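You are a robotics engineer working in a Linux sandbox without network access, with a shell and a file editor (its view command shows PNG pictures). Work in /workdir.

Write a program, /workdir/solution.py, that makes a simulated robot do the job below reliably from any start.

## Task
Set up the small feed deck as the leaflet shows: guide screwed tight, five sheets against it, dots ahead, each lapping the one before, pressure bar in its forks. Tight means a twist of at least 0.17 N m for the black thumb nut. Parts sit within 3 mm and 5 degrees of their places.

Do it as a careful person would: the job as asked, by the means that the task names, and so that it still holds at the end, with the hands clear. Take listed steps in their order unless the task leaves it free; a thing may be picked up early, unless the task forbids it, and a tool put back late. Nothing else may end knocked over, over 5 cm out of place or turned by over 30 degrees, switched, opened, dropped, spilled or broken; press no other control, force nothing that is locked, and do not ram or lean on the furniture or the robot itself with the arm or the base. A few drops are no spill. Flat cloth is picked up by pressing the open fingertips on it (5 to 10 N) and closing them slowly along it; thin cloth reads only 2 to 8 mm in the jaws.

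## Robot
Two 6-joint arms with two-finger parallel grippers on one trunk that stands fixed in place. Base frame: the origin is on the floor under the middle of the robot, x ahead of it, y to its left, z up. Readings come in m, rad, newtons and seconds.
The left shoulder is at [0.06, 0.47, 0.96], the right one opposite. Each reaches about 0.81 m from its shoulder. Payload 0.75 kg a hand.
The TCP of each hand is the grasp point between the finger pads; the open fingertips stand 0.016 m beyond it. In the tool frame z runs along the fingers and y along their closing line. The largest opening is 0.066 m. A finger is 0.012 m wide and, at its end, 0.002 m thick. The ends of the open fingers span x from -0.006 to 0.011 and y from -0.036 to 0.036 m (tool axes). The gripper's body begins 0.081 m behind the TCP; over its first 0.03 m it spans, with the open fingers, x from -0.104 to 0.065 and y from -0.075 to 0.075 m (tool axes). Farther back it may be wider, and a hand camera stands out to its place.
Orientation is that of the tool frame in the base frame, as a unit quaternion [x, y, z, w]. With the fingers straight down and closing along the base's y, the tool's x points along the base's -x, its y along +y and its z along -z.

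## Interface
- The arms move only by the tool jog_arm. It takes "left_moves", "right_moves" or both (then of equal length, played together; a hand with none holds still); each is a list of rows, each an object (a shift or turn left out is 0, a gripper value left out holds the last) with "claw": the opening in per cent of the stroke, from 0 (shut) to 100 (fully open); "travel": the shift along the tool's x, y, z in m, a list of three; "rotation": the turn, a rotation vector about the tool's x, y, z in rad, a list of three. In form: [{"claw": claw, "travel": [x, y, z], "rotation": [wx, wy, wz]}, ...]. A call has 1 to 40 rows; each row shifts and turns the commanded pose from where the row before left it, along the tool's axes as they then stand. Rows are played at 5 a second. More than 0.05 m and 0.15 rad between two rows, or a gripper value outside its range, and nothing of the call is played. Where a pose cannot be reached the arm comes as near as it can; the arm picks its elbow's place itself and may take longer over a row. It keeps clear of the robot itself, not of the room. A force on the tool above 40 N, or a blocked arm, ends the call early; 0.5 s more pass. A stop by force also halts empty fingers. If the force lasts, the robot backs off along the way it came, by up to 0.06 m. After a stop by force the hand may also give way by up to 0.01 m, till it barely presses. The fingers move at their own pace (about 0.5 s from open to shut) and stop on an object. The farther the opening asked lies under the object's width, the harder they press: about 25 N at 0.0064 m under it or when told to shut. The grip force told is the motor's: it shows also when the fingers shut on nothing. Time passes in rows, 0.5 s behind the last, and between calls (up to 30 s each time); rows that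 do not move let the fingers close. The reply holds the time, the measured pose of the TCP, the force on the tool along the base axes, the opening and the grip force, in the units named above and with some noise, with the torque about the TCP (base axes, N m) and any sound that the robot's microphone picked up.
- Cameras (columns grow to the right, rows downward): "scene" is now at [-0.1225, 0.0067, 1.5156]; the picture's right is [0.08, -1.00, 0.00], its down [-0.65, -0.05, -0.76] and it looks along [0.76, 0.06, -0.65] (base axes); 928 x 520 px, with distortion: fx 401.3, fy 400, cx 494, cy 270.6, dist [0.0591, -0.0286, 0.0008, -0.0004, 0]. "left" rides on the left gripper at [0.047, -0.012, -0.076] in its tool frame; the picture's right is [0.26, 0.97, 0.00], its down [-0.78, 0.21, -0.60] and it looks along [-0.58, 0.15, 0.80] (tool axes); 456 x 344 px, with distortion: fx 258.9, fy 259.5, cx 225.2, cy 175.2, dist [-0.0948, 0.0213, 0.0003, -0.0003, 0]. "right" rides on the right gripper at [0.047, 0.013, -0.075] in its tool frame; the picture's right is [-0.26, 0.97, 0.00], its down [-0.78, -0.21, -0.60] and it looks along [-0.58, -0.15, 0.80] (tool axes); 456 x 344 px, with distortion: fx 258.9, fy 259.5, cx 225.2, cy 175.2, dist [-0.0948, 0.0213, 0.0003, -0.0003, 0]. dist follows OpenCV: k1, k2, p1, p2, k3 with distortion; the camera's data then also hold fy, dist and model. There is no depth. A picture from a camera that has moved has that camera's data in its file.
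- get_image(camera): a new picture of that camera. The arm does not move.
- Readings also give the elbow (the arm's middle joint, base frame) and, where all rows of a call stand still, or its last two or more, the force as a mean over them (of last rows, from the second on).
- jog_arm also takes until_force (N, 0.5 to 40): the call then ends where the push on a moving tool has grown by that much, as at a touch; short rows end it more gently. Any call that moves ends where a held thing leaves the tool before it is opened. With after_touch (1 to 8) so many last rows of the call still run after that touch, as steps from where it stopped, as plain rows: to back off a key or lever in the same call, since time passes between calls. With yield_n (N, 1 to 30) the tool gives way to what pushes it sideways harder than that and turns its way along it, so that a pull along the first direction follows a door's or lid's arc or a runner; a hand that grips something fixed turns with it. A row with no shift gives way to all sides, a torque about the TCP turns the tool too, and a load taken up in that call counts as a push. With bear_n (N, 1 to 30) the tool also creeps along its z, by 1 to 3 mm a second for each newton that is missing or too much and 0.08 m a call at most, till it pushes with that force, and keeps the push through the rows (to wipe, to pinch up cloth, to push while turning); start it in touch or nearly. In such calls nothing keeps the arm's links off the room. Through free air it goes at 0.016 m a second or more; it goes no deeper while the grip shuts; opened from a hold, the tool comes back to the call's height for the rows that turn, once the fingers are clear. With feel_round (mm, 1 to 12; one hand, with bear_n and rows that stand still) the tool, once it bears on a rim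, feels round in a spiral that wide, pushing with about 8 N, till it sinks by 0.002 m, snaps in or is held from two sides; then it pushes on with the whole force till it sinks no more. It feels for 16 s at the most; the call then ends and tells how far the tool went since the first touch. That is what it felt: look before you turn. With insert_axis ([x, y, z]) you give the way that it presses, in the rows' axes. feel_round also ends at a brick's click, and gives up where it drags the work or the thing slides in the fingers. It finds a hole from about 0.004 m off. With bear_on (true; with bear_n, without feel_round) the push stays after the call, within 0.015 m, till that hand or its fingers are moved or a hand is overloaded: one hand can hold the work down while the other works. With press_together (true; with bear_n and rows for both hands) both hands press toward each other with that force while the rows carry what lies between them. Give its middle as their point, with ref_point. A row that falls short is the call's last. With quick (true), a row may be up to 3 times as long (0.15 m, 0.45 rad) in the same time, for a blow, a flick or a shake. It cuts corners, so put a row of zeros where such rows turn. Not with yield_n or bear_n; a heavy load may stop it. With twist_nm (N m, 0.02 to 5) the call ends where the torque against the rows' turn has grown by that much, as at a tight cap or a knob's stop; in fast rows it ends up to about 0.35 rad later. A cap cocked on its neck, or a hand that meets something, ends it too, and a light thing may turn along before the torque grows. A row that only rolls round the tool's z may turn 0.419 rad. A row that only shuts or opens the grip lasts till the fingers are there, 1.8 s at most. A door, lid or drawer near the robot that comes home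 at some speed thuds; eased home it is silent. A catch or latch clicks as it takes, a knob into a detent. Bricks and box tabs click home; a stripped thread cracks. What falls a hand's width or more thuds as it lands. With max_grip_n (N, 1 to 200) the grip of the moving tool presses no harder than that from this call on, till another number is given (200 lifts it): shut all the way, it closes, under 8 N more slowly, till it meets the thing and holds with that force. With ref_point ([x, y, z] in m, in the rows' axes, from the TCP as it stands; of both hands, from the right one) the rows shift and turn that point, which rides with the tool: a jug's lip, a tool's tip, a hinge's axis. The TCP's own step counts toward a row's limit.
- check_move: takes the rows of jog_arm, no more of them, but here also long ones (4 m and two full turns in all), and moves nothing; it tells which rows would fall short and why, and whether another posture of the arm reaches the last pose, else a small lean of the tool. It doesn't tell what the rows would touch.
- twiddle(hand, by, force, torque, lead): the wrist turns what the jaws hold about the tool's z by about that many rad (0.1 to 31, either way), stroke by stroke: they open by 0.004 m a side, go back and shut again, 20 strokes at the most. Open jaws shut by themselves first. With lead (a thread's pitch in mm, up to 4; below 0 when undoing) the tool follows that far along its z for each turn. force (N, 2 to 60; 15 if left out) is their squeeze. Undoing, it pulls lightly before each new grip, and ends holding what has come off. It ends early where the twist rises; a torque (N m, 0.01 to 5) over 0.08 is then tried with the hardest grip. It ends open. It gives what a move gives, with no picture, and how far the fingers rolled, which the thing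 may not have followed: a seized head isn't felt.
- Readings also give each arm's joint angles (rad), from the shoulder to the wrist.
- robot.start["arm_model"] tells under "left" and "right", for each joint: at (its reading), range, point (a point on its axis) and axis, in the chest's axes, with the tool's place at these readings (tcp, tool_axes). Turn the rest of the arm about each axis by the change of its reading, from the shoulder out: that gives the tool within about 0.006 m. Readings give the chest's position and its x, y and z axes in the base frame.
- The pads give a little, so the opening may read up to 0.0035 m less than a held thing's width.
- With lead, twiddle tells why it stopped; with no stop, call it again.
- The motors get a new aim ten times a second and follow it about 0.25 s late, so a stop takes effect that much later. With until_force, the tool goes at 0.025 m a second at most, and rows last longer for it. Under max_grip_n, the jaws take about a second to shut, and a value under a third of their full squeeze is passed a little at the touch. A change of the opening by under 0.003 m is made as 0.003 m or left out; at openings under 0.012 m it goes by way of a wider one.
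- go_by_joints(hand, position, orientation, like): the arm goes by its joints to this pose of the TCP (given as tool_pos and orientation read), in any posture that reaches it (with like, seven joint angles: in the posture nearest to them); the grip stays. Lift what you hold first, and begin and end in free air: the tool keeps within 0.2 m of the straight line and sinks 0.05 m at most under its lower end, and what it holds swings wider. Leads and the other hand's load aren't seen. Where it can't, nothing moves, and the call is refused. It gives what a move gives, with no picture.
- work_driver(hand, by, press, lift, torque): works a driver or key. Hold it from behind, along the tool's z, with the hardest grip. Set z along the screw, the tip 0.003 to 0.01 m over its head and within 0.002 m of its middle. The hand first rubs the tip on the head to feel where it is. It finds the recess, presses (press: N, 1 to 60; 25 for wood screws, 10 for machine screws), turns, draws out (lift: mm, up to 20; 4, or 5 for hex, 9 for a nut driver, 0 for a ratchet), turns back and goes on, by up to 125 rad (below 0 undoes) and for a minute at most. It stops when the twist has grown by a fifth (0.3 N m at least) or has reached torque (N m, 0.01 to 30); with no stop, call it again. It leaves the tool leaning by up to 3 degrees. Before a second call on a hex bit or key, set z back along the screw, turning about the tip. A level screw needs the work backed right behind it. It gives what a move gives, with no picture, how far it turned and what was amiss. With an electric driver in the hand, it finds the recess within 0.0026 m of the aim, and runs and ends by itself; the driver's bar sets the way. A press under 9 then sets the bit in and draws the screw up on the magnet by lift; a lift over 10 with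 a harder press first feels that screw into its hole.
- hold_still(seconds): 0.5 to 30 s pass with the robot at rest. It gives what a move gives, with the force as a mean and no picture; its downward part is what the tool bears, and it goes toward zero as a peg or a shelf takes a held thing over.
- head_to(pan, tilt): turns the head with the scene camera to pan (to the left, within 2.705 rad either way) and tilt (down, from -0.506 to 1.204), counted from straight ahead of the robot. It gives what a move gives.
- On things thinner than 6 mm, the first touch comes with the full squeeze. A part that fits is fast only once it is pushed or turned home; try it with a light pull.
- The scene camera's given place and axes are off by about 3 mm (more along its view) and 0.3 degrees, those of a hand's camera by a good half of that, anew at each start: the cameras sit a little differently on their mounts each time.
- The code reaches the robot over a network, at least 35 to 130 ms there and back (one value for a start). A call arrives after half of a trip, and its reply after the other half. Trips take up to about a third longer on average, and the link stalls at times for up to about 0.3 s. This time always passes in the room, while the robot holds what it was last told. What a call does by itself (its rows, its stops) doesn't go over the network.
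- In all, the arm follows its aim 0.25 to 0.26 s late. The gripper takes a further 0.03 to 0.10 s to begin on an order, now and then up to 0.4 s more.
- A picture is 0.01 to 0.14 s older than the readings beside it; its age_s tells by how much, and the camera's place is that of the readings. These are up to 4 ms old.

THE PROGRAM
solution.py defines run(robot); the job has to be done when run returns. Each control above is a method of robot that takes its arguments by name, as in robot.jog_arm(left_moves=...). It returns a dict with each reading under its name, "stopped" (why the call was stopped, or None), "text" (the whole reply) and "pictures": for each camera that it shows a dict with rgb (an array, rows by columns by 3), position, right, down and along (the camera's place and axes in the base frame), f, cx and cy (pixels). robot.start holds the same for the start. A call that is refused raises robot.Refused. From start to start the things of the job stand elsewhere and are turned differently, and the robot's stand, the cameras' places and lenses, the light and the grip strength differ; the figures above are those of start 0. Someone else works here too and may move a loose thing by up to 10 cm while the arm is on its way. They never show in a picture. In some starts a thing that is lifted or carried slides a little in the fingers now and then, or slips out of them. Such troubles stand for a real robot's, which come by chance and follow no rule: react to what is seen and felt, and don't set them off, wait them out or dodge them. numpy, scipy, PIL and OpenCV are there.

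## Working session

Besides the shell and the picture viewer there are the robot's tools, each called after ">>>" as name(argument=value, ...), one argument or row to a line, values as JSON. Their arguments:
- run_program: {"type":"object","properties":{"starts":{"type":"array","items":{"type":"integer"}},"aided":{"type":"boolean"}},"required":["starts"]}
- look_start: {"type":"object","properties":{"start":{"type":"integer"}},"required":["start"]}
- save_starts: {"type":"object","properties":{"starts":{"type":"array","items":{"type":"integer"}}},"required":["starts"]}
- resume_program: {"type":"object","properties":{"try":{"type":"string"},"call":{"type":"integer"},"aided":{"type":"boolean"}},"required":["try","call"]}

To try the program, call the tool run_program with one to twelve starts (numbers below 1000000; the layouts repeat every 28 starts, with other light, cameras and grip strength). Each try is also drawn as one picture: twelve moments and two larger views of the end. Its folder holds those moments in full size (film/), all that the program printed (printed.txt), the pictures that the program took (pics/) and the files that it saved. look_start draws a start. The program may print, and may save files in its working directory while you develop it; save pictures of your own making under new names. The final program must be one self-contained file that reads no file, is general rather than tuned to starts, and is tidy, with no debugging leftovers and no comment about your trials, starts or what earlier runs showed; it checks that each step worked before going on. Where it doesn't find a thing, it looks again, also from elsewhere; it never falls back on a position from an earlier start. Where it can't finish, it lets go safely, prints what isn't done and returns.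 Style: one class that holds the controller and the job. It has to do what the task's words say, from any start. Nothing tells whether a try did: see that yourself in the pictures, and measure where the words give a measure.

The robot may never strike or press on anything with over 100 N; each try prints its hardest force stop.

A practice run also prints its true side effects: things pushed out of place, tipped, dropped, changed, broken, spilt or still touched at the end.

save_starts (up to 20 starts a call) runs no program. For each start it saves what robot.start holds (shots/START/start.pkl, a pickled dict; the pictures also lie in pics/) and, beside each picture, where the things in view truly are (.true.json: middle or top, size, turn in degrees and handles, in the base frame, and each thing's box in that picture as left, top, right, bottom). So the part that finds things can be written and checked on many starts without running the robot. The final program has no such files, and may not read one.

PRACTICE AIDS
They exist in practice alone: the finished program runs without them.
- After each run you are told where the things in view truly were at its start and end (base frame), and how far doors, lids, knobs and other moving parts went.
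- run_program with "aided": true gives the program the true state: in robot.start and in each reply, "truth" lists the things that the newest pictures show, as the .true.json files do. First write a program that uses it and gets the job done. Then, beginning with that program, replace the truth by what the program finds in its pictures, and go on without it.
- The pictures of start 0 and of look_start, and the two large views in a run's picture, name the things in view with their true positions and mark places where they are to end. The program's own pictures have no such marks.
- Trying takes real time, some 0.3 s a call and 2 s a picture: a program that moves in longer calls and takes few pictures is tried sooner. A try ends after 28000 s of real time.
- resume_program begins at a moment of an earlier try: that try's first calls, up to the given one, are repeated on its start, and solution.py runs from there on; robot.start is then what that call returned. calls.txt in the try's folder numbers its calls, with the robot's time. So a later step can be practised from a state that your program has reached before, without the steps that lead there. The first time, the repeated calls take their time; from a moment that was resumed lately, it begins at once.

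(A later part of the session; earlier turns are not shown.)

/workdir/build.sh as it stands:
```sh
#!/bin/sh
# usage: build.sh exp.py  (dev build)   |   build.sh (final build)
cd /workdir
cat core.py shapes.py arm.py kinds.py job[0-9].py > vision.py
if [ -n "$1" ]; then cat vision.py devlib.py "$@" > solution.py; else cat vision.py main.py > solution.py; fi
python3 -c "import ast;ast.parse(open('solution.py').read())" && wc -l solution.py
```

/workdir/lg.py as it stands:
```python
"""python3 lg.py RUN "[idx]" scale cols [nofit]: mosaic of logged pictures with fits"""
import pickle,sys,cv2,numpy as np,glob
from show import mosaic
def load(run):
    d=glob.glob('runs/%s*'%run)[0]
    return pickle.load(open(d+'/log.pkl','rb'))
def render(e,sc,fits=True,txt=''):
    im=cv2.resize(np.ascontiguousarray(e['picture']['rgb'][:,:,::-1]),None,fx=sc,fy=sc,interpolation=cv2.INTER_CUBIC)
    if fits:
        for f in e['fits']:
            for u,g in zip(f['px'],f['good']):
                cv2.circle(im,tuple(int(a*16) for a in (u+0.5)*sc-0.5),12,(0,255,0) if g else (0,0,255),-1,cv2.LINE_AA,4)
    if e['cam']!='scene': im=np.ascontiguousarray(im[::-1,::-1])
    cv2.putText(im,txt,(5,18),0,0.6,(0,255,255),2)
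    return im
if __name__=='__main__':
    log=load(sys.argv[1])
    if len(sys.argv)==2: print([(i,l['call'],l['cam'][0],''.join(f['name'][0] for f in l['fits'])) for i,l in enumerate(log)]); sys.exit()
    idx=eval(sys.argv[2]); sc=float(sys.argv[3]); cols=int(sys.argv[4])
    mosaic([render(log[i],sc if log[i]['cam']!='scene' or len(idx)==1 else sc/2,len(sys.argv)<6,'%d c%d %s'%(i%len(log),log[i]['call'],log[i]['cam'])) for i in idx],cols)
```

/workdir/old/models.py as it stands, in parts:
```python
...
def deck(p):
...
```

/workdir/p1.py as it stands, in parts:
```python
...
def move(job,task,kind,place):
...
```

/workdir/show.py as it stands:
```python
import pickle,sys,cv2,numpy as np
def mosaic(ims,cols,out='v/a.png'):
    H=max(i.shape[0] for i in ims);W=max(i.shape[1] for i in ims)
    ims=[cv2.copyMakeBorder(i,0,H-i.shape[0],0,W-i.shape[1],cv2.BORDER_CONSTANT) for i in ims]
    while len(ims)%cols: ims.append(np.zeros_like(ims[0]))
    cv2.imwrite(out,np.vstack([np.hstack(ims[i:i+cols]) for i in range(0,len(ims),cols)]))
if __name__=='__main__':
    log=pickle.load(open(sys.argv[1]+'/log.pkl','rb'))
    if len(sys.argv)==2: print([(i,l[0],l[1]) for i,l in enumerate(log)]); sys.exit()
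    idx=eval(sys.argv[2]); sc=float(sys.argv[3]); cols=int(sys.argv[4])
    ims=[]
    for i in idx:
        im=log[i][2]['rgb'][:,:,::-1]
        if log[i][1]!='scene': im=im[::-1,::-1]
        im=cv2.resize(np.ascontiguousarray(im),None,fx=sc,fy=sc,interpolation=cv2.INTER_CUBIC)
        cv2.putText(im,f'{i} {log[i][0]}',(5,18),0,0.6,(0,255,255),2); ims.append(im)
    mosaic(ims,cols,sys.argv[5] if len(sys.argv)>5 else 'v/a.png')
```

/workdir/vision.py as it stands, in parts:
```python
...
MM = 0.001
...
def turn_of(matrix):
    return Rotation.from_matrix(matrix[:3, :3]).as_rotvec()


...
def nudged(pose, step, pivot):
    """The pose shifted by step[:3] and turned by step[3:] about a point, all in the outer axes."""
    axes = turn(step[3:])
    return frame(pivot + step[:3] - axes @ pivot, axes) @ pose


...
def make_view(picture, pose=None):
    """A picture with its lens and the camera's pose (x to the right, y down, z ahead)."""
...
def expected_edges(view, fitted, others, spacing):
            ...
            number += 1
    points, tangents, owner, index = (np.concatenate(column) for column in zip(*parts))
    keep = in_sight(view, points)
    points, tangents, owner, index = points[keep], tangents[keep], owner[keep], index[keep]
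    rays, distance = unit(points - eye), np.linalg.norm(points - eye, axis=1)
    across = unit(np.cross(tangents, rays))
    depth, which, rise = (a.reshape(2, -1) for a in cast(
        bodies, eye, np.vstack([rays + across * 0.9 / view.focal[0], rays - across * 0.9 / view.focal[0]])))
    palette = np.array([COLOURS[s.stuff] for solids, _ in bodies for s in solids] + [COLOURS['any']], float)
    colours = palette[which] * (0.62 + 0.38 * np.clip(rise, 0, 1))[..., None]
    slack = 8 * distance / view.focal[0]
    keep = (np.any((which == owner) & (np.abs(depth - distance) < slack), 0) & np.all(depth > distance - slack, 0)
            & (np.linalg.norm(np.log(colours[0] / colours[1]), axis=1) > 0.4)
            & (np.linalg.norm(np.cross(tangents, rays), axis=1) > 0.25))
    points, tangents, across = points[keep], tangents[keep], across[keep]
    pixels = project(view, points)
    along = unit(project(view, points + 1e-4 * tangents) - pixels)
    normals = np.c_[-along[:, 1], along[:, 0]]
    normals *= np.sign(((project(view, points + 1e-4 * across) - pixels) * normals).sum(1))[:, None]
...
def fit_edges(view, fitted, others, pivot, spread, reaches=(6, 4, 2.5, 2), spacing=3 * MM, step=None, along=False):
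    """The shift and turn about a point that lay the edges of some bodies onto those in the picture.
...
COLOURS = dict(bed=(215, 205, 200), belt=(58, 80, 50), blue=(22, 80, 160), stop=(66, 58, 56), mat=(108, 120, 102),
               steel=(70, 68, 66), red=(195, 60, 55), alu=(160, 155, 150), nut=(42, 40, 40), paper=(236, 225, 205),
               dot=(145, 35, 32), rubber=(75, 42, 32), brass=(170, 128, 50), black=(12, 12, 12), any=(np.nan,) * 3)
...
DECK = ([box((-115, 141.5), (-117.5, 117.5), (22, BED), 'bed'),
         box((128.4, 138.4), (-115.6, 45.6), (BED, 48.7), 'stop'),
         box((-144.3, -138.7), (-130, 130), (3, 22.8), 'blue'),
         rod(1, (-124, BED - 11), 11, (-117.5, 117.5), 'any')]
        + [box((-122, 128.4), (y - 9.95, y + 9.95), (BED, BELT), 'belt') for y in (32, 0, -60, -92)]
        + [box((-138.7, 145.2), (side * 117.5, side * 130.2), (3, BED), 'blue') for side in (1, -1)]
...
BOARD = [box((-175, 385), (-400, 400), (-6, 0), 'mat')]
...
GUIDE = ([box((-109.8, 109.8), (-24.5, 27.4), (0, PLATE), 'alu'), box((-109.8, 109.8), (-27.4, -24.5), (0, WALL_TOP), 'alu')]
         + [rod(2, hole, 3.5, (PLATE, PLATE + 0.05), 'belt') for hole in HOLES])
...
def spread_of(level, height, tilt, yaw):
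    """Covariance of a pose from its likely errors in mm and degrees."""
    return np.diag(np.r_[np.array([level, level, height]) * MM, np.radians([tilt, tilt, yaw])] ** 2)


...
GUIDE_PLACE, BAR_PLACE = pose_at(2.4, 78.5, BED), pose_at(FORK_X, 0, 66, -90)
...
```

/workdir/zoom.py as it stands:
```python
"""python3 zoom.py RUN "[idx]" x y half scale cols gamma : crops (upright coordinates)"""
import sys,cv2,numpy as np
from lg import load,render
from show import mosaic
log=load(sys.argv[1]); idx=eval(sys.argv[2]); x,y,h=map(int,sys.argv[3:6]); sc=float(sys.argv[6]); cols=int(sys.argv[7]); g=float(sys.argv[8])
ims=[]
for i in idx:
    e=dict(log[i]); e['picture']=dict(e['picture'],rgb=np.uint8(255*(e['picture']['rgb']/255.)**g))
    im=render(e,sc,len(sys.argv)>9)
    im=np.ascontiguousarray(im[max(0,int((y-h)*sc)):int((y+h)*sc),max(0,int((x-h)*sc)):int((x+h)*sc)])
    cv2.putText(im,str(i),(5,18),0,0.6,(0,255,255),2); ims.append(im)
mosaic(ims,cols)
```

>>> run_program(
  starts=[12,16],
  aided=true,
)

```text
start 12: the program ran to its end; ended at 163 s after 87 calls; force stops 0; side effects: none; picture: runs/034_start12/film.png
truly, at the start (base frame, m): small feed deck middle [0.575, -0.1, 0.774], turned -89.0 degrees; aluminium guide middle [0.572, -0.295, 0.746], turned -89.0 degrees; small tag sheet middle [0.509, 0.089, 0.746], turned 3.0 degrees; small tag sheet middle [0.508, 0.173, 0.746], turned 0.0 degrees; small tag sheet middle [0.507, 0.257, 0.746], turned 2.0 degrees; small tag sheet middle [0.688, 0.149, 0.746], turned -1.0 degrees; small tag sheet middle [0.687, 0.233, 0.746], turned 2.0 degrees; pressure bar middle [0.604, -0.449, 0.758], turned 1.0 degrees; black thumb nut middle [0.426, -0.425, 0.743], turned -171.0 degrees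; black thumb nut middle [0.556, -0.396, 0.743], turned -51.0 degrees
truly, at the end (base frame, m): small feed deck middle [0.575, -0.1, 0.774], turned -89.0 degrees; aluminium guide middle [0.576, -0.022, 0.782], turned -89.0 degrees; small tag sheet middle [0.509, 0.089, 0.746], turned 3.0 degrees; small tag sheet middle [0.508, 0.173, 0.746], turned 0.0 degrees; small tag sheet middle [0.507, 0.257, 0.746], turned 2.0 degrees; small tag sheet middle [0.688, 0.149, 0.746], turned -1.0 degrees; small tag sheet middle [0.687, 0.233, 0.746], turned 2.0 degrees; pressure bar middle [0.604, -0.449, 0.758], turned 1.0 degrees; black thumb nut middle [0.426, -0.425, 0.743], turned -171.0 degrees; black thumb nut middle [0.556, -0.396, 0.743], turned -51.0 degrees; folded red t-shirt middle [0.531, -0.625, 0.761], turned -89.0 degrees; folded red t-shirt middle [0.53, -0.633, 0.74], turned -91.0 degrees
ised the guide was not found
Setback: the guide was not found.
  [81-81] recover 
      pic 16 scene fit GUIDE share 0.36 n 173 rms 0.68 step [ 7.9  -5.12  0.92 -0.51 -0.38  1.37] sd [2.15 0.31 1.39 0.63 0.66 0.21]
      pic 16 scene fit GUIDE share 0.31 n 251 rms 0.61 step [-1.08  0.67  0.09  0.03 -0.5  -1.23] sd [1.23 0.9  1.39 0.66 0.45 0.49]
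      pic 16 scene fit GUIDE share 0.46 n 353 rms 0.62 step [-0.06 -5.2   0.51 -0.16 -0.01  0.  ] sd [2.63 1.04 1.39 0.66 0.67 0.55]
      pic 16 scene fit GUIDE share 0.30 n 238 rms 0.63 step [ 0.22  0.31  0.43  0.15 -0.68  1.78] sd [1.55 0.29 1.37 0.61 0.34 0.16]
  [81-83] search raised the guide was not found
Setback: the guide was not found.
  [83-83] recover 
      pic 17 scene fit GUIDE share 0.36 n 179 rms 0.67 step [ 3.93 -4.12  0.42 -0.18 -0.15  1.61] sd [2.14 0.29 1.39 0.63 0.66 0.23]
      pic 17 scene fit GUIDE share 0.50 n 387 rms 0.60 step [ 0.19 -3.69  0.43 -0.24 -0.01 -0.16] sd [1.83 1.04 1.39 0.63 0.61 0.51]
      pic 17 scene fit GUIDE share 0.37 n 107 rms 0.58 step [-5.84 -8.71 -1.28 -0.25  0.64 -1.36] sd [1.6  0.53 1.38 0.65 0.34 0.41]
      pic 17 scene fit GUIDE share 0.32 n 259 rms 0.58 step [-1.23  0.24  0.06  0.06 -0.35 -0.66] sd [1.25 0.89 1.39 0.66 0.49 0.46]
  [83-85] search raised the guide was not found
Setback: the guide was not found.
  [85-85] recover 
      pic 18 scene fit GUIDE share 0.36 n 179 rms 0.59 step [ 7.55 -4.91  0.93 -0.25 -0.42  1.17] sd [2.13 0.29 1.39 0.62 0.66 0.22]
      pic 18 scene fit GUIDE share 0.32 n 240 rms 0.66 step [ 0.4   0.03  0.25 -0.04 -0.69  1.74] sd [1.56 0.29 1.37 0.62 0.35 0.15]
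      pic 18 scene fit GUIDE share 0.32 n 258 rms 0.61 step [-1.17  0.42  0.04  0.04 -0.38 -1.19] sd [1.23 0.89 1.39 0.65 0.44 0.47]
      pic 18 scene fit GUIDE share 0.45 n 346 rms 0.64 step [-0.18 -5.11  0.48 -0.09 -0.    0.08] sd [2.6  1.03 1.39 0.66 0.67 0.55]
  [85-87] search raised the guide was not found
Setback: the guide was not found.
  [87-87] recover 
   sheet None [-62.99 357.76   9.55   0.09   0.08   0.93]
   sheet None [-63.31 273.8    9.66   0.1    0.11  -1.02]
   sheet None [-63.03 189.75   9.31   0.02   0.07   2.1 ]
   sheet None [115.11 247.57   9.46   0.09   0.09  -2.11]
   sheet None [115.65 331.41   9.43   0.17   0.09   0.88]
   bar None [  24.59 -348.58   22.07    0.     -1.55    1.33]
   nut None [-151.08 -322.84    0.5    -0.     -0.      0.  ]
   nut None [ -22.   -295.37    0.49   -0.01   -0.      0.  ]
done [0]
calls 87 pictures 19 cpu 44 t 163

start 16: the program ran to its end; ended at 149 s after 81 calls; force stops 0; side effects: none; picture: runs/034_start16/film.png
truly, at the start (base frame, m): small feed deck middle [0.493, 0.051, 0.774], turned -89.0 degrees; aluminium guide middle [0.493, -0.144, 0.746], turned -89.0 degrees; small tag sheet middle [0.423, 0.24, 0.746], turned 3.0 degrees; small tag sheet middle [0.421, 0.324, 0.746], turned 0.0 degrees; small tag sheet middle [0.419, 0.408, 0.746], turned 2.0 degrees; small tag sheet middle [0.602, 0.302, 0.746], turned -1.0 degrees; small tag sheet middle [0.6, 0.386, 0.746], turned 2.0 degrees; pressure bar middle [0.587, -0.296, 0.758], turned -4.0 degrees; black thumb nut middle [0.596, -0.227, 0.743], turned -91.0 degrees; black thumb nut middle [0.644, -0.208, 0.743], turned -27.0 degrees
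truly, at the end (base frame, m): small feed deck middle [0.493, 0.051, 0.774], turned -89.0 degrees; aluminium guide middle [0.488, 0.021, 0.787], turned -88.0 degrees; small tag sheet middle [0.423, 0.24, 0.746], turned 3.0 degrees; small tag sheet middle [0.421, 0.324, 0.746], turned 0.0 degrees; small tag sheet middle [0.419, 0.408, 0.746], turned 2.0 degrees; small tag sheet middle [0.602, 0.302, 0.746], turned -1.0 degrees; small tag sheet middle [0.6, 0.386, 0.746], turned 2.0 degrees; pressure bar middle [0.587, -0.296, 0.758], turned -4.0 degrees; black thumb nut middle [0.596, -0.227, 0.743], turned -91.0 degrees; black thumb nut middle [0.644, -0.208, 0.743], turned -27.0 degrees; folded red t-shirt middle [0.481, -0.475, 0.761], turned -89.0 degrees; folded red t-shirt middle [0.48, -0.483, 0.74], turned -91.0 degrees
ers
Setback: the guide slipped out of the fingers.
  [70-72] let_go 
  [70-72] recover 
      pic 15 scene fit GUIDE share 0.30 n 169 rms 0.46 step [-2.84  3.32 -0.2   0.    0.25  0.48] sd [1.01 0.71 1.42 0.6  0.47 0.29]
      pic 15 scene fit GUIDE share 0.11 n 75 rms 0.47 step [ 5.31  2.99  0.69 -0.07 -0.46  0.43] sd [1.93 0.89 1.4  0.63 0.66 0.48]
      pic 15 scene fit GUIDE share 0.09 n 61 rms 0.38 step [-3.9   2.2  -0.35  0.06 -0.42 -0.27] sd [1.16 1.03 1.46 0.66 0.67 0.55]
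      pic 15 scene fit GUIDE share 0.47 n 139 rms 0.58 step [-2.48 -8.03 -0.54  0.22  0.07 -2.17] sd [1.04 0.53 1.44 0.64 0.6  0.23]
  [72-77] search raised the guide was not found
Setback: the guide was not found.
  [77-77] recover 
      pic 16 scene fit GUIDE share 0.16 n 74 rms 0.46 step [ 4.99  5.01  0.61 -0.05 -0.43 -0.71] sd [1.94 0.84 1.4  0.63 0.66 0.45]
      pic 16 scene fit GUIDE share 0.30 n 169 rms 0.44 step [-3.03  3.22 -0.12  0.23  0.19  0.34] sd [1.   0.72 1.42 0.62 0.43 0.29]
      pic 16 scene fit GUIDE share 0.46 n 138 rms 0.59 step [-2.58 -8.   -0.58  0.25  0.12 -2.26] sd [1.03 0.53 1.44 0.64 0.6  0.24]
      pic 16 scene fit GUIDE share 0.10 n 68 rms 0.38 step [-0.55 -2.29 -0.02  0.08 -0.17  0.07] sd [1.16 0.87 1.46 0.65 0.67 0.51]
  [77-79] search raised the guide was not found
Setback: the guide was not found.
  [79-79] recover 
      pic 17 scene fit GUIDE share 0.11 n 75 rms 0.46 step [ 5.22  3.49  0.66 -0.1  -0.46  0.11] sd [1.94 0.8  1.4  0.62 0.66 0.43]
      pic 17 scene fit GUIDE share 0.29 n 167 rms 0.45 step [-2.85  3.29 -0.2   0.03  0.27  0.55] sd [1.   0.71 1.42 0.59 0.44 0.28]
      pic 17 scene fit GUIDE share 0.46 n 136 rms 0.59 step [-2.47 -7.93 -0.55  0.21  0.09 -2.34] sd [1.04 0.53 1.44 0.65 0.61 0.24]
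      pic 17 scene fit GUIDE share 0.09 n 65 rms 0.40 step [-3.9  -1.65 -0.28  0.12 -0.38 -0.22] sd [1.16 0.83 1.46 0.65 0.67 0.43]
  [79-81] search raised the guide was not found
Setback: the guide was not found.
  [81-81] recover 
   sheet None [-64.07 273.63   9.65   0.21  -0.26  -1.03]
   sheet None [-63.86 189.92   9.45   0.13  -0.17   2.  ]
   sheet None [115.9  247.86   9.5    0.32  -0.03  -1.94]
   sheet None [115.49 331.51   9.72   0.31  -0.2    0.96]
   sheet None [-64.24 357.27   9.74   0.23  -0.05   1.  ]
   bar None [  86.66 -349.69   21.08   -0.07   -1.86   -4.84]
   nut None [ 144.85 -262.66    0.5     0.      0.02   -0.  ]
   nut None [  96.57 -280.82    0.48    0.01    0.01    0.  ]
done [0]
calls 81 pictures 18 cpu 47 t 149
```

```bash
cd /workdir && for s in 12 16; do sed -n '/step 1/,/search raised/p' runs/034_start$s/printed.txt | cut -c1-170 | grep -v "scene fit"; done
```

```text
#### step 1 the guide on its studs
  [33-33] plan right cost 1.3 staged False grip [-18.27 -26.    24.36   0.   150.     0.  ] end [ 2.4 78.5 37.   0.   0.   0. ]
  [33-34] travel 
      pic 9 right fit DECK share 0.65 n 33 rms 0.48 step [ 0.75 -1.93  1.88 -0.15 -0.15 -0.13] sd [0.72 0.47 0.37 0.21 0.2  0.19]
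      pic 9 right fit GUIDE share 1.00 n 289 rms 0.18 step [ 1.83 -0.71 -0.37  0.13 -0.08  0.09] sd [0.61 0.12 0.52 0.48 0.22 0.07]
  [34-35] inspect guide [  -4.33 -194.39   -0.59    0.15    0.12    0.03] est [ 564.2  -292.16  734.42] true [([0.572, -0.295, 0.746], -89.0, 0)]
  [36-36] settle True [ 0.16 -0.87  2.74  0.07 -0.41 -0.  ]
  [37-41] settle True [-0.18 -1.1   0.31 -0.01  0.17 -0.67]
      pic 10 right fit GUIDE share 0.95 n 190 rms 0.35 step [-0.    0.35 -0.12  0.24  0.02  0.04] sd [1.26 0.05 0.15 0.26 0.16 0.06]
  [42-45] settle True [-0.03  0.41  0.45 -0.06  0.05 -0.07]
  [33-47] pick 
  [47-48] travel 
      pic 11 right fit DECK share 0.98 n 340 rms 0.38 step [-0.23  0.21 -0.36  0.1   0.13  0.04] sd [0.67 0.13 0.12 0.07 0.13 0.11]
      pic 11 right fit GUIDE share 0.71 n 57 rms 0.23 step [ 0.    0.    0.22 -0.22 -0.05 -0.3 ] sd [1.   0.16 0.49 0.51 0.23 0.15]
      pic 11 right fit GUIDE share 0.67 n 61 rms 0.25 step [-0.23 -0.47 -2.54  2.64  0.04 -0.3 ] sd [4.99 0.18 0.46 0.54 0.21 0.13]
  [48-49] check_hold held [-0.51 76.78 62.95 -0.38  0.74  0.17] w 2.4 F [-4.8, -5.7, -0.1]
      pic 12 right fit GUIDE share 0.69 n 36 rms 0.33 step [-0.    0.12  0.01  1.98  0.07 -0.13] sd [0.2  0.09 0.19 0.3  0.44 0.15]
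  [50-51] droop 1.976798938882924
  [51-53] settle False [-0.33  0.78 -1.86  0.14  0.22  0.23]
  [53-55] settle True [ 0.1  -0.48  0.2   0.01  0.11 -0.15]
  [55-57] settle False [ 0.17  0.02 -1.43 -0.14  0.01  0.44]
  [57-59] settle False [-0.05  0.46 -1.14  0.04  0.01  0.26]
  [51-59] lower held [ 2.23 79.06 52.37  0.04  0.01  0.26] w 2.4 F [3.2, 3.2, -3.8]
  [60-62] settle False [-0.26 -0.3  -2.39  0.21  0.13  0.1 ]
  [60-62] lower held [ 2.04 78.33 49.67  0.21  0.13  0.1 ] w 2.4 F [3.8, 3.4, -0.5]
  [63-65] settle False [ 0.62  0.05  2.41 -0.37  0.23 -0.02]
  [63-65] lower held [ 2.93 78.38 53.17 -0.37  0.23 -0.02] w 2.4 F [-8.7, -7.6, -1.1]
  [66-67] settle True [ 0.05  0.44 -0.8   0.11  0.36  0.05]
  [66-67] lower held [ 2.29 79.   48.13  0.11  0.36  0.05] w 2.4 F [0.4, -0.1, 1.0]
      pic 13 right fit GUIDE share 0.78 n 66 rms 0.27 step [-0.    0.19 -0.08  1.39 -0.04  0.08] sd [0.2  0.1  0.18 0.23 0.18 0.11]
  [67-68] droop 1.3871868428309104
  [68-70] settle False [ 0.07  0.07 -2.01 -0.22  0.02 -0.01]
  [70-70] settle True [ 0.07  0.07  0.99 -0.22  0.02 -0.01]
  [70-71] settle True [ 0.42  0.12 -0.2  -0.12  0.15  0.53]
  [71-72] settle True [ 0.03 -0.    0.76 -0.16 -0.07  0.29]
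  [68-72] lower held [ 2.33 78.52 38.2  -0.16 -0.07  0.29] w 2.4 F [0.9, 1.1, 2.2]
  [72-74] let_go 
      pic 14 right fit DECK share 0.90 n 748 rms 0.33 step [ 0.09 -0.29  0.48 -0.03 -0.08  0.01] sd [0.61 0.16 0.16 0.08 0.1  0.08]
      pic 14 right fit GUIDE share 0.45 n 128 rms 0.58 step [ 0.74  0.44 -0.8  -0.57 -0.17  1.03] sd [0.69 0.12 0.56 0.38 0.2  0.08]
  [75-76] inspect raised the guide is not where it should be
  [74-76] confirm raised the guide is not where it should be
Setback: the guide is not where it should be.
  [76-78] let_go 
  [76-78] recover 
  [78-81] search raised the guide was not found
#### step 1 the guide on its studs
  [33-33] plan right cost 5.9 staged True grip [ -3.27 -26.    24.36   0.   150.     0.  ] end [ -5.  -30.   41.1   0.    0.    0. ]
  [33-34] travel 
      pic 9 right fit DECK share 0.70 n 73 rms 0.37 step [ 0.25  0.15 -0.03  0.14  0.02  0.03] sd [0.63 0.45 0.45 0.2  0.19 0.18]
      pic 9 right fit GUIDE share 1.00 n 265 rms 0.23 step [-1.61 -0.15 -0.06  0.19  0.08  0.05] sd [0.56 0.11 0.55 0.51 0.25 0.09]
  [34-35] inspect guide [  -4.78 -195.03    0.26    0.28    0.14    0.02] est [ 491.34 -144.38  734.03] true [([0.493, -0.144, 0.746], -89.0, 0)]
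  [36-36] settle True [-0.47 -0.43  2.72  0.07 -0.19  0.17]
  [37-38] settle True [-0.1   0.13  0.51 -0.03  0.1   0.01]
      pic 10 right fit GUIDE share 0.98 n 224 rms 0.37 step [ 0.38 -0.16 -0.14  0.28  0.02  0.08] sd [1.21 0.05 0.15 0.24 0.18 0.06]
  [39-39] settle True [-0.68  0.69  0.38 -0.31  0.13  0.09]
  [33-41] pick 
  [41-42] travel 
      pic 11 right fit DECK share 0.97 n 342 rms 0.32 step [-0.13 -0.45 -0.58 -0.01  0.14 -0.04] sd [0.25 0.16 0.09 0.09 0.11 0.08]
      pic 11 right fit GUIDE share 0.71 n 65 rms 0.32 step [-0.   -0.02 -0.4   0.53 -0.03  0.01] sd [1.   0.14 0.41 0.48 0.22 0.11]
      pic 11 right fit GUIDE share 0.83 n 78 rms 0.40 step [-0.   -0.37 -2.    2.28  0.   -0.06] sd [5.   0.22 0.42 0.52 0.23 0.11]
  [42-43] check_hold held [-11.47 -31.02  64.43   0.12   0.45   0.35] w 2.3 F [-4.7, -7.1, 0.1]
  [43-45] settle True [-0.21 -0.57 -0.29  0.23 -0.14  0.39]
  [45-46] settle True [-0.47  0.1   0.82  0.7  -0.16 -0.09]
  [46-47] settle True [-0.24 -0.82  0.44  0.42 -0.31  0.06]
  [47-48] settle True [-0.08  0.75  0.43  0.8  -0.54  0.39]
  [43-48] lower held [ -5.   -28.88  42.43   0.79  -0.56   0.39] w 2.3 F [1.8, 2.3, 1.8]
  [48-50] let_go 
  [50-50] plan left cost 1.1 staged False grip [ -3.27 -26.    24.36   0.   150.     0.  ] end [ 2.4 78.5 37.   0.   0.   0. ]
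  [50-52] travel 
      pic 12 left fit DECK share 0.91 n 676 rms 0.38 step [ 0.31  0.26 -0.09 -0.08 -0.06 -0.16] sd [0.38 0.2  0.14 0.11 0.08 0.07]
      pic 12 left fit GUIDE share 0.91 n 248 rms 0.15 step [ 2.58 -1.14  0.21  0.02 -0.07  0.45] sd [0.96 0.33 0.72 0.57 0.2  0.08]
  [52-53] inspect guide [ -6.36 -29.12  41.31   0.02  -0.07   0.45] est [485.61  21.43 775.07] true [([0.488, 0.022, 0.787], -88.0, 0)]
  [54-54] settle True [ 0.22  1.26 -2.84 -0.22  0.25  0.26]
  [55-61] settle True [-0.15 -0.77 -0.78  0.56  0.35 -0.47]
      pic 13 left fit GUIDE share 0.94 n 159 rms 0.20 step [ 0.61 -0.17  0.4  -0.06 -0.1  -0.04] sd [1.16 0.13 0.19 0.17 0.17 0.07]
  [62-62] settle True [-0.5  -0.59 -0.67  0.62  0.4  -0.47]
  [50-64] pick 
  [64-65] travel 
      pic 14 left fit DECK share 0.96 n 358 rms 0.28 step [ 0.38  0.08  0.61 -0.   -0.08  0.  ] sd [0.62 0.16 0.33 0.14 0.13 0.09]
      pic 14 left fit GUIDE share 0.71 n 55 rms 0.32 step [ 0.15 -0.55  2.86 -4.94  0.63 -0.05] sd [1.   0.09 0.25 0.12 0.37 0.16]
      pic 14 left fit GUIDE share 0.72 n 56 rms 0.16 step [-0.05 -0.6   3.45 -5.07  0.05 -0.1 ] sd [5.   0.19 0.23 0.13 0.32 0.17]
  [65-66] check_hold held [ 5.31 72.93 76.44 -5.73  0.    0.54] w 2.3 F [0.8, -1.2, 1.4]
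Setback: the guide sits askew in the fingers.
  [67-68] travel 
   [70] jog_arm stopped: stopped in row 1 (left hand): the held thing left the tool; the commanded pose is now the measured one
  [68-70] settle raised the guide slipped out of the fingers
  [68-70] lower raised the guide slipped out of the fingers
  [66-70] recover raised the guide slipped out of the fingers
Setback: the guide slipped out of the fingers.
  [70-72] let_go 
  [70-72] recover 
  [72-77] search raised the guide was not found
```

```bash
cd /workdir && python3 - <<'EOF'
from lg import *
A=load('034_start12');B=load('034_start16')
mosaic([render(A[i],1.35,True,'12:%d'%i) for i in (11,14)]+[render(B[i],1.35,True,'16:%d'%i) for i in (13,14)],2)
EOF
```

```text
(no output)
```

View /workdir/v/a.png

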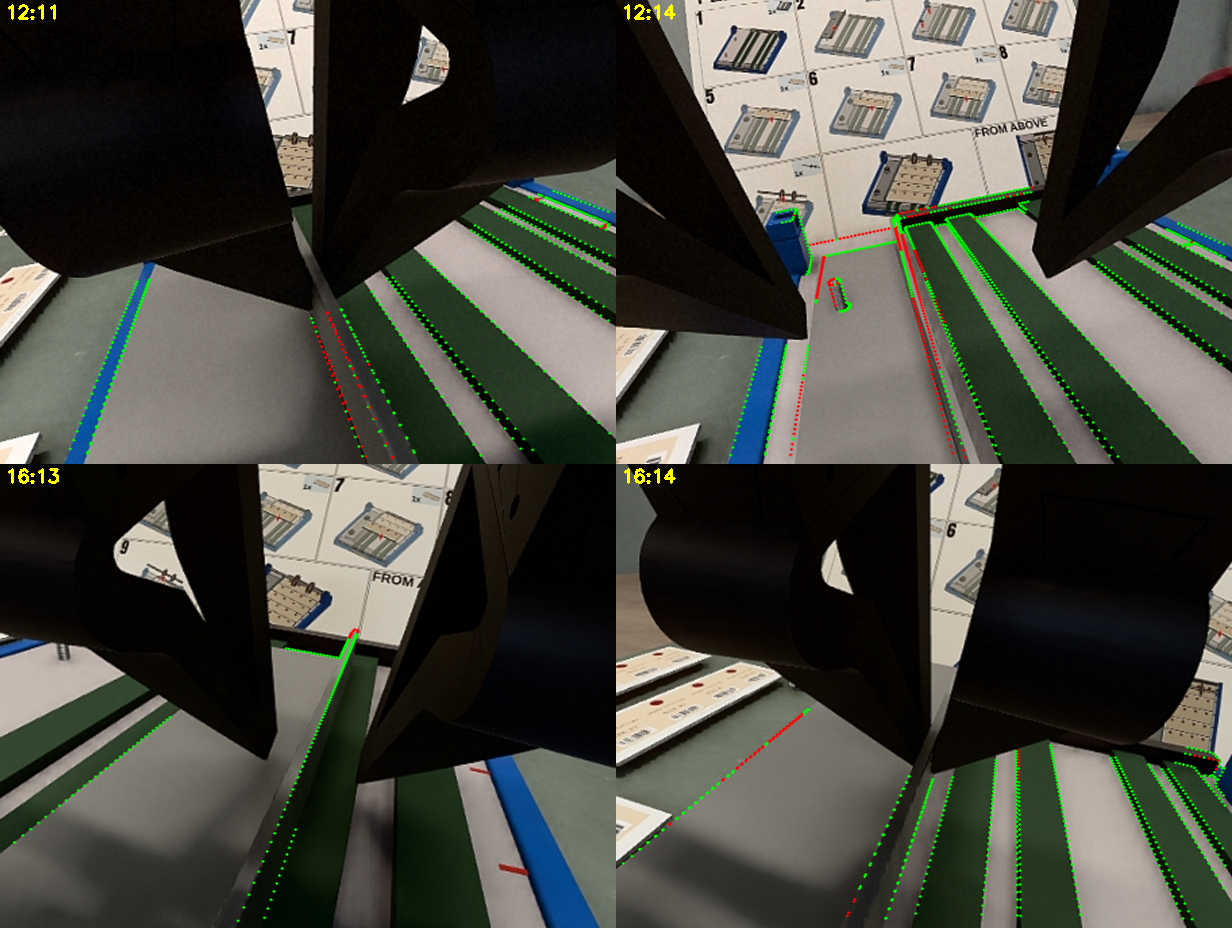

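```bash
cd /workdir && sed -n '60,73p' runs/034_start16/calls.txt; cat > e18.py <<'EOF'


def dev_run(robot):
    r = robot.start
    print({k: r[k] for k in r if k.startswith('left_')})
    for k in range(10):
        r = robot.hold_still(seconds=2)
        print(r['time_s'], r['left_tool_pos'], r['left_gripper_width'], r['left_gripper_force'], r['left_wrist_force'], end=' ')
        r = robot.get_image(camera='left')
        print([(t['centre'], t['yaw'], t['tilt'], t['foot_top_z']) for t in r['truth'] if 'guide' in t['name']])
EOF
./build.sh e18.py
```

```text
60 117.5 s jog_arm
61 118.3 s jog_arm
62 118.3 s get_image
63 119.3 s jog_arm
64 120.7 s jog_arm
65 123.3 s jog_arm
66 123.3 s get_image
67 125.0 s jog_arm
68 127.0 s jog_arm
69 127.9 s jog_arm
70 128.9 s jog_arm
71 129.8 s jog_arm
72 132.0 s jog_arm
73 132.8 s jog_arm
1518 solution.py
```

>>> resume_program(
  try="runs/034_start16",
  call=64,
  aided=true,
)

```text
start 16: the program ran to its end; ended at 147 s after 20 calls; force stops 0; side effects: fd guide is still touched; picture: runs/035_start16/film.png
truly, at the start (base frame, m): small feed deck middle [0.493, 0.051, 0.774], turned -89.0 degrees; aluminium guide middle [0.493, -0.144, 0.746], turned -89.0 degrees; small tag sheet middle [0.423, 0.24, 0.746], turned 3.0 degrees; small tag sheet middle [0.421, 0.324, 0.746], turned 0.0 degrees; small tag sheet middle [0.419, 0.408, 0.746], turned 2.0 degrees; small tag sheet middle [0.602, 0.302, 0.746], turned -1.0 degrees; small tag sheet middle [0.6, 0.386, 0.746], turned 2.0 degrees; pressure bar middle [0.587, -0.296, 0.758], turned -4.0 degrees; black thumb nut middle [0.596, -0.227, 0.743], turned -91.0 degrees; black thumb nut middle [0.644, -0.208, 0.743], turned -27.0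 degrees
truly, at the end (base frame, m): small feed deck middle [0.493, 0.051, 0.774], turned -89.0 degrees; aluminium guide middle [0.489, 0.019, 0.811], turned -89.0 degrees; small tag sheet middle [0.423, 0.24, 0.746], turned 3.0 degrees; small tag sheet middle [0.421, 0.324, 0.746], turned 0.0 degrees; small tag sheet middle [0.419, 0.408, 0.746], turned 2.0 degrees; small tag sheet middle [0.602, 0.302, 0.746], turned -1.0 degrees; small tag sheet middle [0.6, 0.386, 0.746], turned 2.0 degrees; pressure bar middle [0.587, -0.296, 0.758], turned -4.0 degrees; black thumb nut middle [0.596, -0.227, 0.743], turned -91.0 degrees; black thumb nut middle [0.644, -0.208, 0.743], turned -27.0 degrees; feed deck board middle [0.598, 0.054, 0.742], turned -89.0 degrees; feed deck leaflet middle [0.774, 0.059, 0.869], turned -89.0 degrees; folded red t-shirt middle [0.481, -0.475, 0.761], turned -89.0 degrees; folded red t-shirt middle [0.48, -0.483, 0.74], turned -91.0 degrees
{'left_tool_pos': [0.4863, -0.0065, 0.8208], 'left_orientation': [0.019, 0.962, 0.027, 0.27], 'left_wrist_force': [0.5, 0.0, -5.3], 'left_wrist_torque': [-0.07, -0.08, 0.01], 'left_gripper_width': 0.0023, 'left_gripper_force': 32.8, 'left_joint angles': [0.984, 1.051, 0.0, 0.742, -0.531, 1.122, 1.126], 'left_elbow': [0.2211, 0.2279, 1.0569]}
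123.3 [0.4864, -0.007, 0.8224] 0.0023 33.0 [-0.1, -1.4, -4.8] [([0.488, 0.021, 0.804], -89.0, 1, [0.792, 0.816])]
125.9 [0.4867, -0.0075, 0.8235] 0.0023 32.7 [0.9, -1.7, -3.8] [([0.488, 0.021, 0.805], -88.0, 1, [0.794, 0.817])]
128.5 [0.4871, -0.0077, 0.8244] 0.0023 33.2 [1.4, -1.9, -4.6] [([0.488, 0.021, 0.807], -88.0, 1, [0.795, 0.818])]
131.2 [0.4873, -0.0079, 0.8256] 0.0023 33.3 [3.5, -5.7, -3.6] [([0.489, 0.02, 0.807], -88.0, 1, [0.796, 0.819])]
133.8 [0.4873, -0.0083, 0.8265] 0.0023 32.7 [2.0, -4.5, -4.3] [([0.489, 0.02, 0.808], -88.0, 1, [0.797, 0.819])]
136.3 [0.4875, -0.0084, 0.8271] 0.0023 32.9 [2.7, -5.2, -4.5] [([0.489, 0.02, 0.809], -89.0, 1, [0.798, 0.82])]
138.9 [0.4876, -0.0087, 0.8278] 0.0023 32.9 [3.4, -4.3, -4.4] [([0.489, 0.02, 0.81], -89.0, 1, [0.799, 0.821])]
141.5 [0.4876, -0.0086, 0.8286] 0.0023 33.3 [2.4, -4.1, -3.2] [([0.489, 0.02, 0.81], -89.0, 1, [0.799, 0.821])]
144.1 [0.4878, -0.0088, 0.829] 0.0023 32.8 [2.5, -3.4, -3.5] [([0.489, 0.02, 0.811], -89.0, 1, [0.8, 0.822])]
146.9 [0.4877, -0.009, 0.8298] 0.0023 32.4 [2.4, -4.4, -3.7] [([0.489, 0.019, 0.811], -89.0, 1, [0.8, 0.822])]
calls 20 pictures 10 cpu 0 t 147
```

```bash
cd /workdir && cat > e18.py <<'EOF'


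def dev_run(robot):
    r = robot.start
    f = lambda r: [(t['centre'], t['yaw'], t['tilt'], t['foot_top_z']) for t in r['truth'] if 'guide' in t['name']]
    print(r['left_tool_pos'], r['left_orientation'], f(r))
    for k in range(4):
        r = robot.hold_still(seconds=0.5)
        print(r['time_s'], r['left_tool_pos'], r['left_gripper_width'], r['left_wrist_force'], f(r), r['stopped'])
    r = robot.get_image(camera='left')
    print(f(r))
    r = robot.get_image(camera='scene')
EOF
./build.sh e18.py
```

```text
1520 solution.py
```

>>> resume_program(
  try="runs/034_start16",
  call=69,
  aided=true,
)

```text
start 16: the program ran to its end; ended at 132 s after 6 calls; force stops 0; side effects: fd guide is still touched; picture: runs/036_start16/film.png
truly, at the start (base frame, m): small feed deck middle [0.493, 0.051, 0.774], turned -89.0 degrees; aluminium guide middle [0.493, -0.144, 0.746], turned -89.0 degrees; small tag sheet middle [0.423, 0.24, 0.746], turned 3.0 degrees; small tag sheet middle [0.421, 0.324, 0.746], turned 0.0 degrees; small tag sheet middle [0.419, 0.408, 0.746], turned 2.0 degrees; small tag sheet middle [0.602, 0.302, 0.746], turned -1.0 degrees; small tag sheet middle [0.6, 0.386, 0.746], turned 2.0 degrees; pressure bar middle [0.587, -0.296, 0.758], turned -4.0 degrees; black thumb nut middle [0.596, -0.227, 0.743], turned -91.0 degrees; black thumb nut middle [0.644, -0.208, 0.743], turned -27.0 degrees
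truly, at the end (base frame, m): small feed deck middle [0.493, 0.051, 0.774], turned -89.0 degrees; aluminium guide middle [0.488, 0.023, 0.801], turned -89.0 degrees; small tag sheet middle [0.423, 0.24, 0.746], turned 3.0 degrees; small tag sheet middle [0.421, 0.324, 0.746], turned 0.0 degrees; small tag sheet middle [0.419, 0.408, 0.746], turned 2.0 degrees; small tag sheet middle [0.602, 0.302, 0.746], turned -1.0 degrees; small tag sheet middle [0.6, 0.386, 0.746], turned 2.0 degrees; pressure bar middle [0.587, -0.296, 0.758], turned -4.0 degrees; black thumb nut middle [0.596, -0.227, 0.743], turned -91.0 degrees; black thumb nut middle [0.644, -0.208, 0.743], turned -27.0 degrees; feed deck board middle [0.598, 0.054, 0.742], turned -89.0 degrees; feed deck leaflet middle [0.774, 0.059, 0.869], turned -89.0 degrees; folded red t-shirt middle [0.481, -0.475, 0.761], turned -89.0 degrees; folded red t-shirt middle [0.48, -0.483, 0.74], turned -91.0 degrees
[0.4871, -0.0094, 0.8251] [0.023, 0.959, 0.06, 0.276] [([0.488, 0.02, 0.807], -88.0, 5, [0.794, 0.821])]
128.8 [0.4867, -0.0072, 0.8215] 0.0023 [-5.8, 7.3, 0.2] [([0.488, 0.023, 0.801], -89.0, 5, [0.788, 0.815])] None
129.8 [0.4868, -0.0071, 0.8214] 0.0023 [-4.4, 6.6, -0.1] [([0.488, 0.023, 0.801], -89.0, 5, [0.788, 0.815])] None
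130.8 [0.4869, -0.0071, 0.8213] 0.0023 [-5.1, 6.4, 0.0] [([0.488, 0.023, 0.801], -89.0, 5, [0.788, 0.814])] None
131.9 [0.487, -0.007, 0.8212] 0.0023 [-3.8, 6.6, 0.3] [([0.488, 0.023, 0.801], -89.0, 5, [0.788, 0.814])] None
[([0.488, 0.023, 0.801], -89.0, 5, [0.788, 0.814])]
calls 6 pictures 2 cpu 0 t 132
```

```bash
cd /workdir && python3 - <<'EOF'
from lg import *
B=load('034_start16')
for i in (11,13,14): print([t for t in B[i]['truth'] if 'guide' in t['name']], B[i]['last']['left_tool_pos'],B[i]['last']['left_orientation'])
EOF
python3 zoom.py 034_start16 "[14,11]" 228 250 110 2.8 2 0.55 fit
```

```text
[{'name': 'aluminium guide', 'centre': [0.481, 0.02, 0.81], 'size': [0.055, 0.22, 0.021], 'yaw': -88.0, 'tilt': 1, 'foot_top_z': [0.799, 0.822]}] [0.2967, 0.524, 1.0849] [0.019, 1.0, 0.02, -0.003]
[{'name': 'aluminium guide', 'centre': [0.488, 0.022, 0.787], 'size': [0.055, 0.22, 0.021], 'yaw': -88.0, 'tilt': 0, 'foot_top_z': [0.777, 0.798]}] [0.4859, -0.007, 0.8018] [0.014, 0.962, 0.023, 0.27]
[{'name': 'aluminium guide', 'centre': [0.497, 0.125, 0.82], 'size': [0.055, 0.22, 0.021], 'yaw': -88.0, 'tilt': 1, 'foot_top_z': [0.808, 0.831]}] [0.4954, 0.0964, 0.8383] [0.016, 0.961, 0.016, 0.275]
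```

View /workdir/v/a.png

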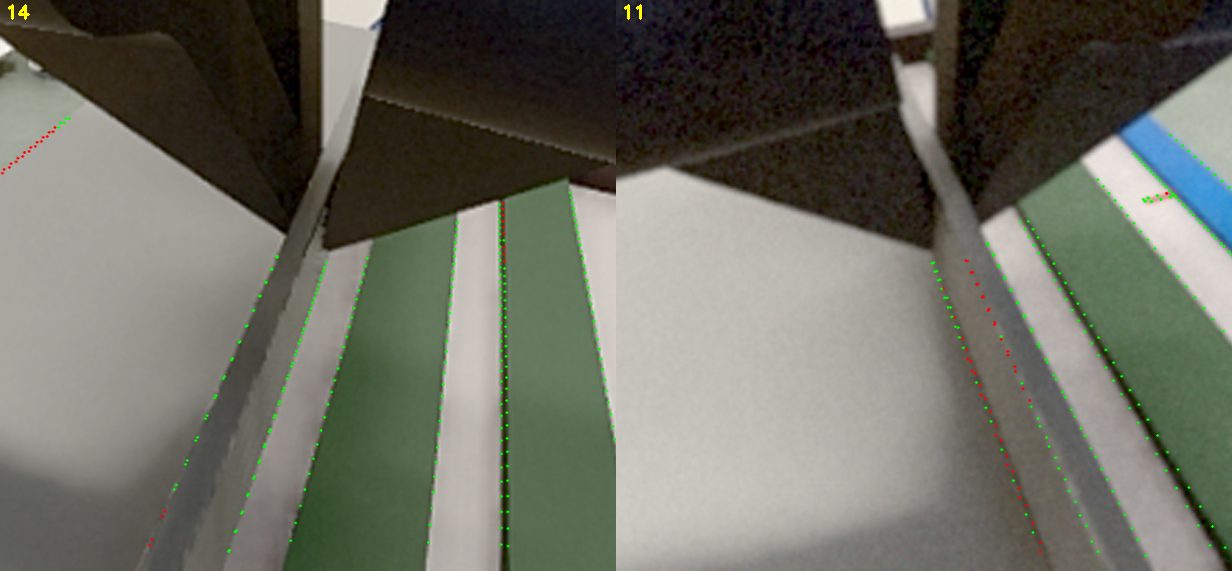

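```bash
cd /workdir
python3 - <<'EOF'
s=open('core.py').read()
s=s.replace("""    palette = np.array([COLOURS[s.stuff] for solids, _ in bodies for s in solids] + [COLOURS['any']], float)
    colours = palette[which] * (0.62 + 0.38 * np.clip(rise, 0, 1))[..., None]
""","""    stuffs = np.array([s.stuff for solids, _ in bodies for s in solids] + ['any'])
    shade = np.where(stuffs[which] == 'alu', 0.9, 0.62 + 0.38 * np.clip(rise, 0, 1))
    colours = np.array([COLOURS[stuff] for stuff in stuffs], float)[which] * shade[..., None]
""")
open('core.py','w').write(s)
EOF
./build.sh; cat > g1.py <<'EOF'
from vision import *
from lg import *
import glob
np.set_printoptions(suppress=True,precision=1,linewidth=200)
for run in ('032_start17','034_start12','034_start16'):
    log=load(run); deck=pickle.load(open('runs/%s/ck_1.pkl'%run,'rb'))[1]['deck']
    for i,e in enumerate(log[:15]):
        for f in [f for f in e['fits'] if f['name']=='GUIDE'][:1]:
            view=make_view(e['picture'],f['pose']); view.hidden=f['hidden']
            pose=f['fitted'][0] if (run,i)!=('034_start12',14) else deck@GUIDE_PLACE
            r=fit_edges(view,[(GUIDE,pose)],[(DECK,deck),(BOARD,deck)],f['pivot'],f['spread'],(7,5,3,2,2) if i else (3,2.5,2,2),2*MM)
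            t=[t for t in e['truth'] if 'guide' in t['name']][0]
            print(run,i,'old %.2f/%d'%(f['share'],f['count']),np.r_[f['step'][:3]*1e3,np.degrees(f['step'][3:])],'new %.2f/%d'%(r.share,r.count),np.r_[r.step[:3]*1e3,np.degrees(r.step[3:])],'tilt',t['tilt'], np.degrees(turn_of(nudged(pose,r.step,f['pivot']))))
EOF
python3 g1.py
```

```text
1392 solution.py
032_start17 0 old 0.92/928 [ 0.3  0.6 -0.4 -0.1  0.1 -0.1] new 0.86/498 [ 0.1  0.3 -0.1 -0.   0.1 -0.2] tilt 0 [-0.   0.1 -0.2]
032_start17 9 old 1.00/280 [-0.9  1.2  1.1  0.4 -0.2  0.1] new 1.00/206 [-0.8  1.2  1.1  0.2 -0.2  0.1] tilt 0 [ 0.1 -0.1 -0. ]
032_start17 10 old 0.96/207 [ 0.2 -0.   0.1  0.1  0.   0. ] new 1.00/120 [ 0.1 -0.   0.2 -0.   0.1  0.1] tilt 0 [ 0.3 -0.   0.1]
032_start17 11 old 0.66/57 [ 0.  -0.6  0.5  0.3 -1.6  0.8] new 0.80/37 [ 0.  -0.8  0.2  0.8 -1.9  0.7] tilt 1 [ 0.  -1.3  1. ]
032_start17 12 old 0.75/65 [-0.  -0.2  0.1 -0.5  1.1 -0.5] new 1.00/48 [-0.  -0.3  0.  -0.4  1.  -0.5] tilt 2 [-1.   1.3 -0.7]
032_start17 13 old 0.75/65 [ 0.  -0.2  0.1 -0.   1.4  0. ] new 1.00/48 [ 0.  -0.3  0.   0.1  1.3  0. ] tilt 2 [ 0.4  1.1 -0.1]
032_start17 14 old 0.61/143 [-0.9  0.1 -0.1 -0.   0.1 -0.4] new 0.65/96 [-0.4  3.  -0.3 -0.1  0.2 -0.4] tilt 0 [-0.1  0.2 -0.4]
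034_start12 0 old 0.87/963 [-0.2  2.7 -0.7  0.   0.2 -0.1] new 0.75/434 [-0.6  2.2 -0.4 -0.1  0.4 -0.2] tilt 0 [-0.1  0.4  0.3]
034_start12 9 old 1.00/289 [ 1.8 -0.7 -0.4  0.1 -0.1  0.1] new 0.94/205 [ 1.9 -0.7 -0.4 -0.  -0.1  0.1] tilt 0 [0.  0.1 0.6]
034_start12 10 old 0.95/190 [-0.   0.4 -0.1  0.2  0.   0. ] new 1.00/110 [-0.2  0.4 -0.1 -0.   0.   0. ] tilt 0 [0.1 0.2 0.6]
034_start12 11 old 0.71/57 [ 0.   0.   0.2 -0.2 -0.1 -0.3] new 0.98/49 [-0.  -0.1  0.   0.1 -0.1 -0.3] tilt 1 [-0.1  0.7  0.7]
034_start12 12 old 0.69/36 [-0.   0.1  0.   2.   0.1 -0.1] new 1.00/51 [ 0.  -0.1  0.   0.   0.  -0.1] tilt 1 [ 0.5 -0.2  1. ]
034_start12 13 old 0.78/66 [-0.   0.2 -0.1  1.4 -0.   0.1] new 1.00/49 [-0.   0.1 -0.   1.4 -0.1  0.1] tilt 1 [1.5 0.1 0.6]
034_start12 14 old 0.45/128 [ 0.7  0.4 -0.8 -0.6 -0.2  1. ] new 0.50/100 [-0.3  2.3 -0.3  0.1  0.3  0. ] tilt 0 [0.1 0.3 0.6]
034_start16 0 old 0.86/870 [ 1.7 -0.7 -0.2  0.1  0.1 -0. ] new 0.80/465 [ 1.4 -1.1  0.3  0.1  0.1 -0.1] tilt 0 [0.1 0.1 1.3]
034_start16 9 old 1.00/265 [-1.6 -0.2 -0.1  0.2  0.1  0. ] new 1.00/197 [-1.6 -0.1 -0.1  0.1  0.1  0.1] tilt 0 [0.2 0.1 1.5]
034_start16 10 old 0.98/224 [ 0.4 -0.2 -0.1  0.3  0.   0.1] new 0.99/122 [ 0.3 -0.2 -0.  -0.   0.1  0.1] tilt 0 [0.2 0.2 1.6]
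034_start16 11 old 0.71/65 [-0.  -0.  -0.4  0.5 -0.   0. ] new 0.98/50 [ 0.  -0.   0.   0.2 -0.1 -0. ] tilt 1 [-0.2  0.4  1.7]
034_start16 12 old 0.91/248 [ 2.6 -1.1  0.2  0.  -0.1  0.4] new 0.88/176 [ 2.6 -1.2  0.3  0.1  0.   0.5] tilt 0 [0.1 0.  1.9]
034_start16 13 old 0.94/159 [ 0.6 -0.2  0.4 -0.1 -0.1 -0. ] new 0.90/80 [ 0.7 -0.2  0.4 -0.1 -0.1 -0. ] tilt 0 [-0.1 -0.2  1.8]
034_start16 14 old 0.71/55 [ 0.2 -0.5  2.9 -4.9  0.6 -0. ] new 0.88/51 [ 0.  -1.   0.1 -2.   0.2 -0. ] tilt 1 [-2.8 -0.6  2. ]
```

```bash
cd /workdir && cat > g2.py <<'EOF'
from vision import *
from lg import *
np.set_printoptions(suppress=True,precision=1,linewidth=200)
ims=[]
for run in ('032_start17','034_start12'):
    log=load(run); deck=pickle.load(open('runs/%s/ck_1.pkl'%run,'rb'))[1]['deck']
    e=log[14]; f=[f for f in e['fits'] if f['name']=='GUIDE'][0]
    view=make_view(e['picture'],f['pose']); view.hidden=f['hidden']
    pose=deck@GUIDE_PLACE
    r=fit_edges(view,[(GUIDE,pose)],[(DECK,deck),(BOARD,deck)],pose[:3,3],spread_of(0.5,0.3,0.1,0.2),(3,2,2),2*MM)
    print(r.share,r.count,r.step[:3]*1000)
    e['fits']=[dict(px=r.edges.pixels,good=r.good)]
    ims.append(render(e,2.2)[250:,150:790])
mosaic(ims,2)
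EOF
python3 g2.py
```

```text
0.43037974683544306 68 [-0.7  0.2 -0.3]
0.44 88 [-0.8 -0.5 -0.6]
```

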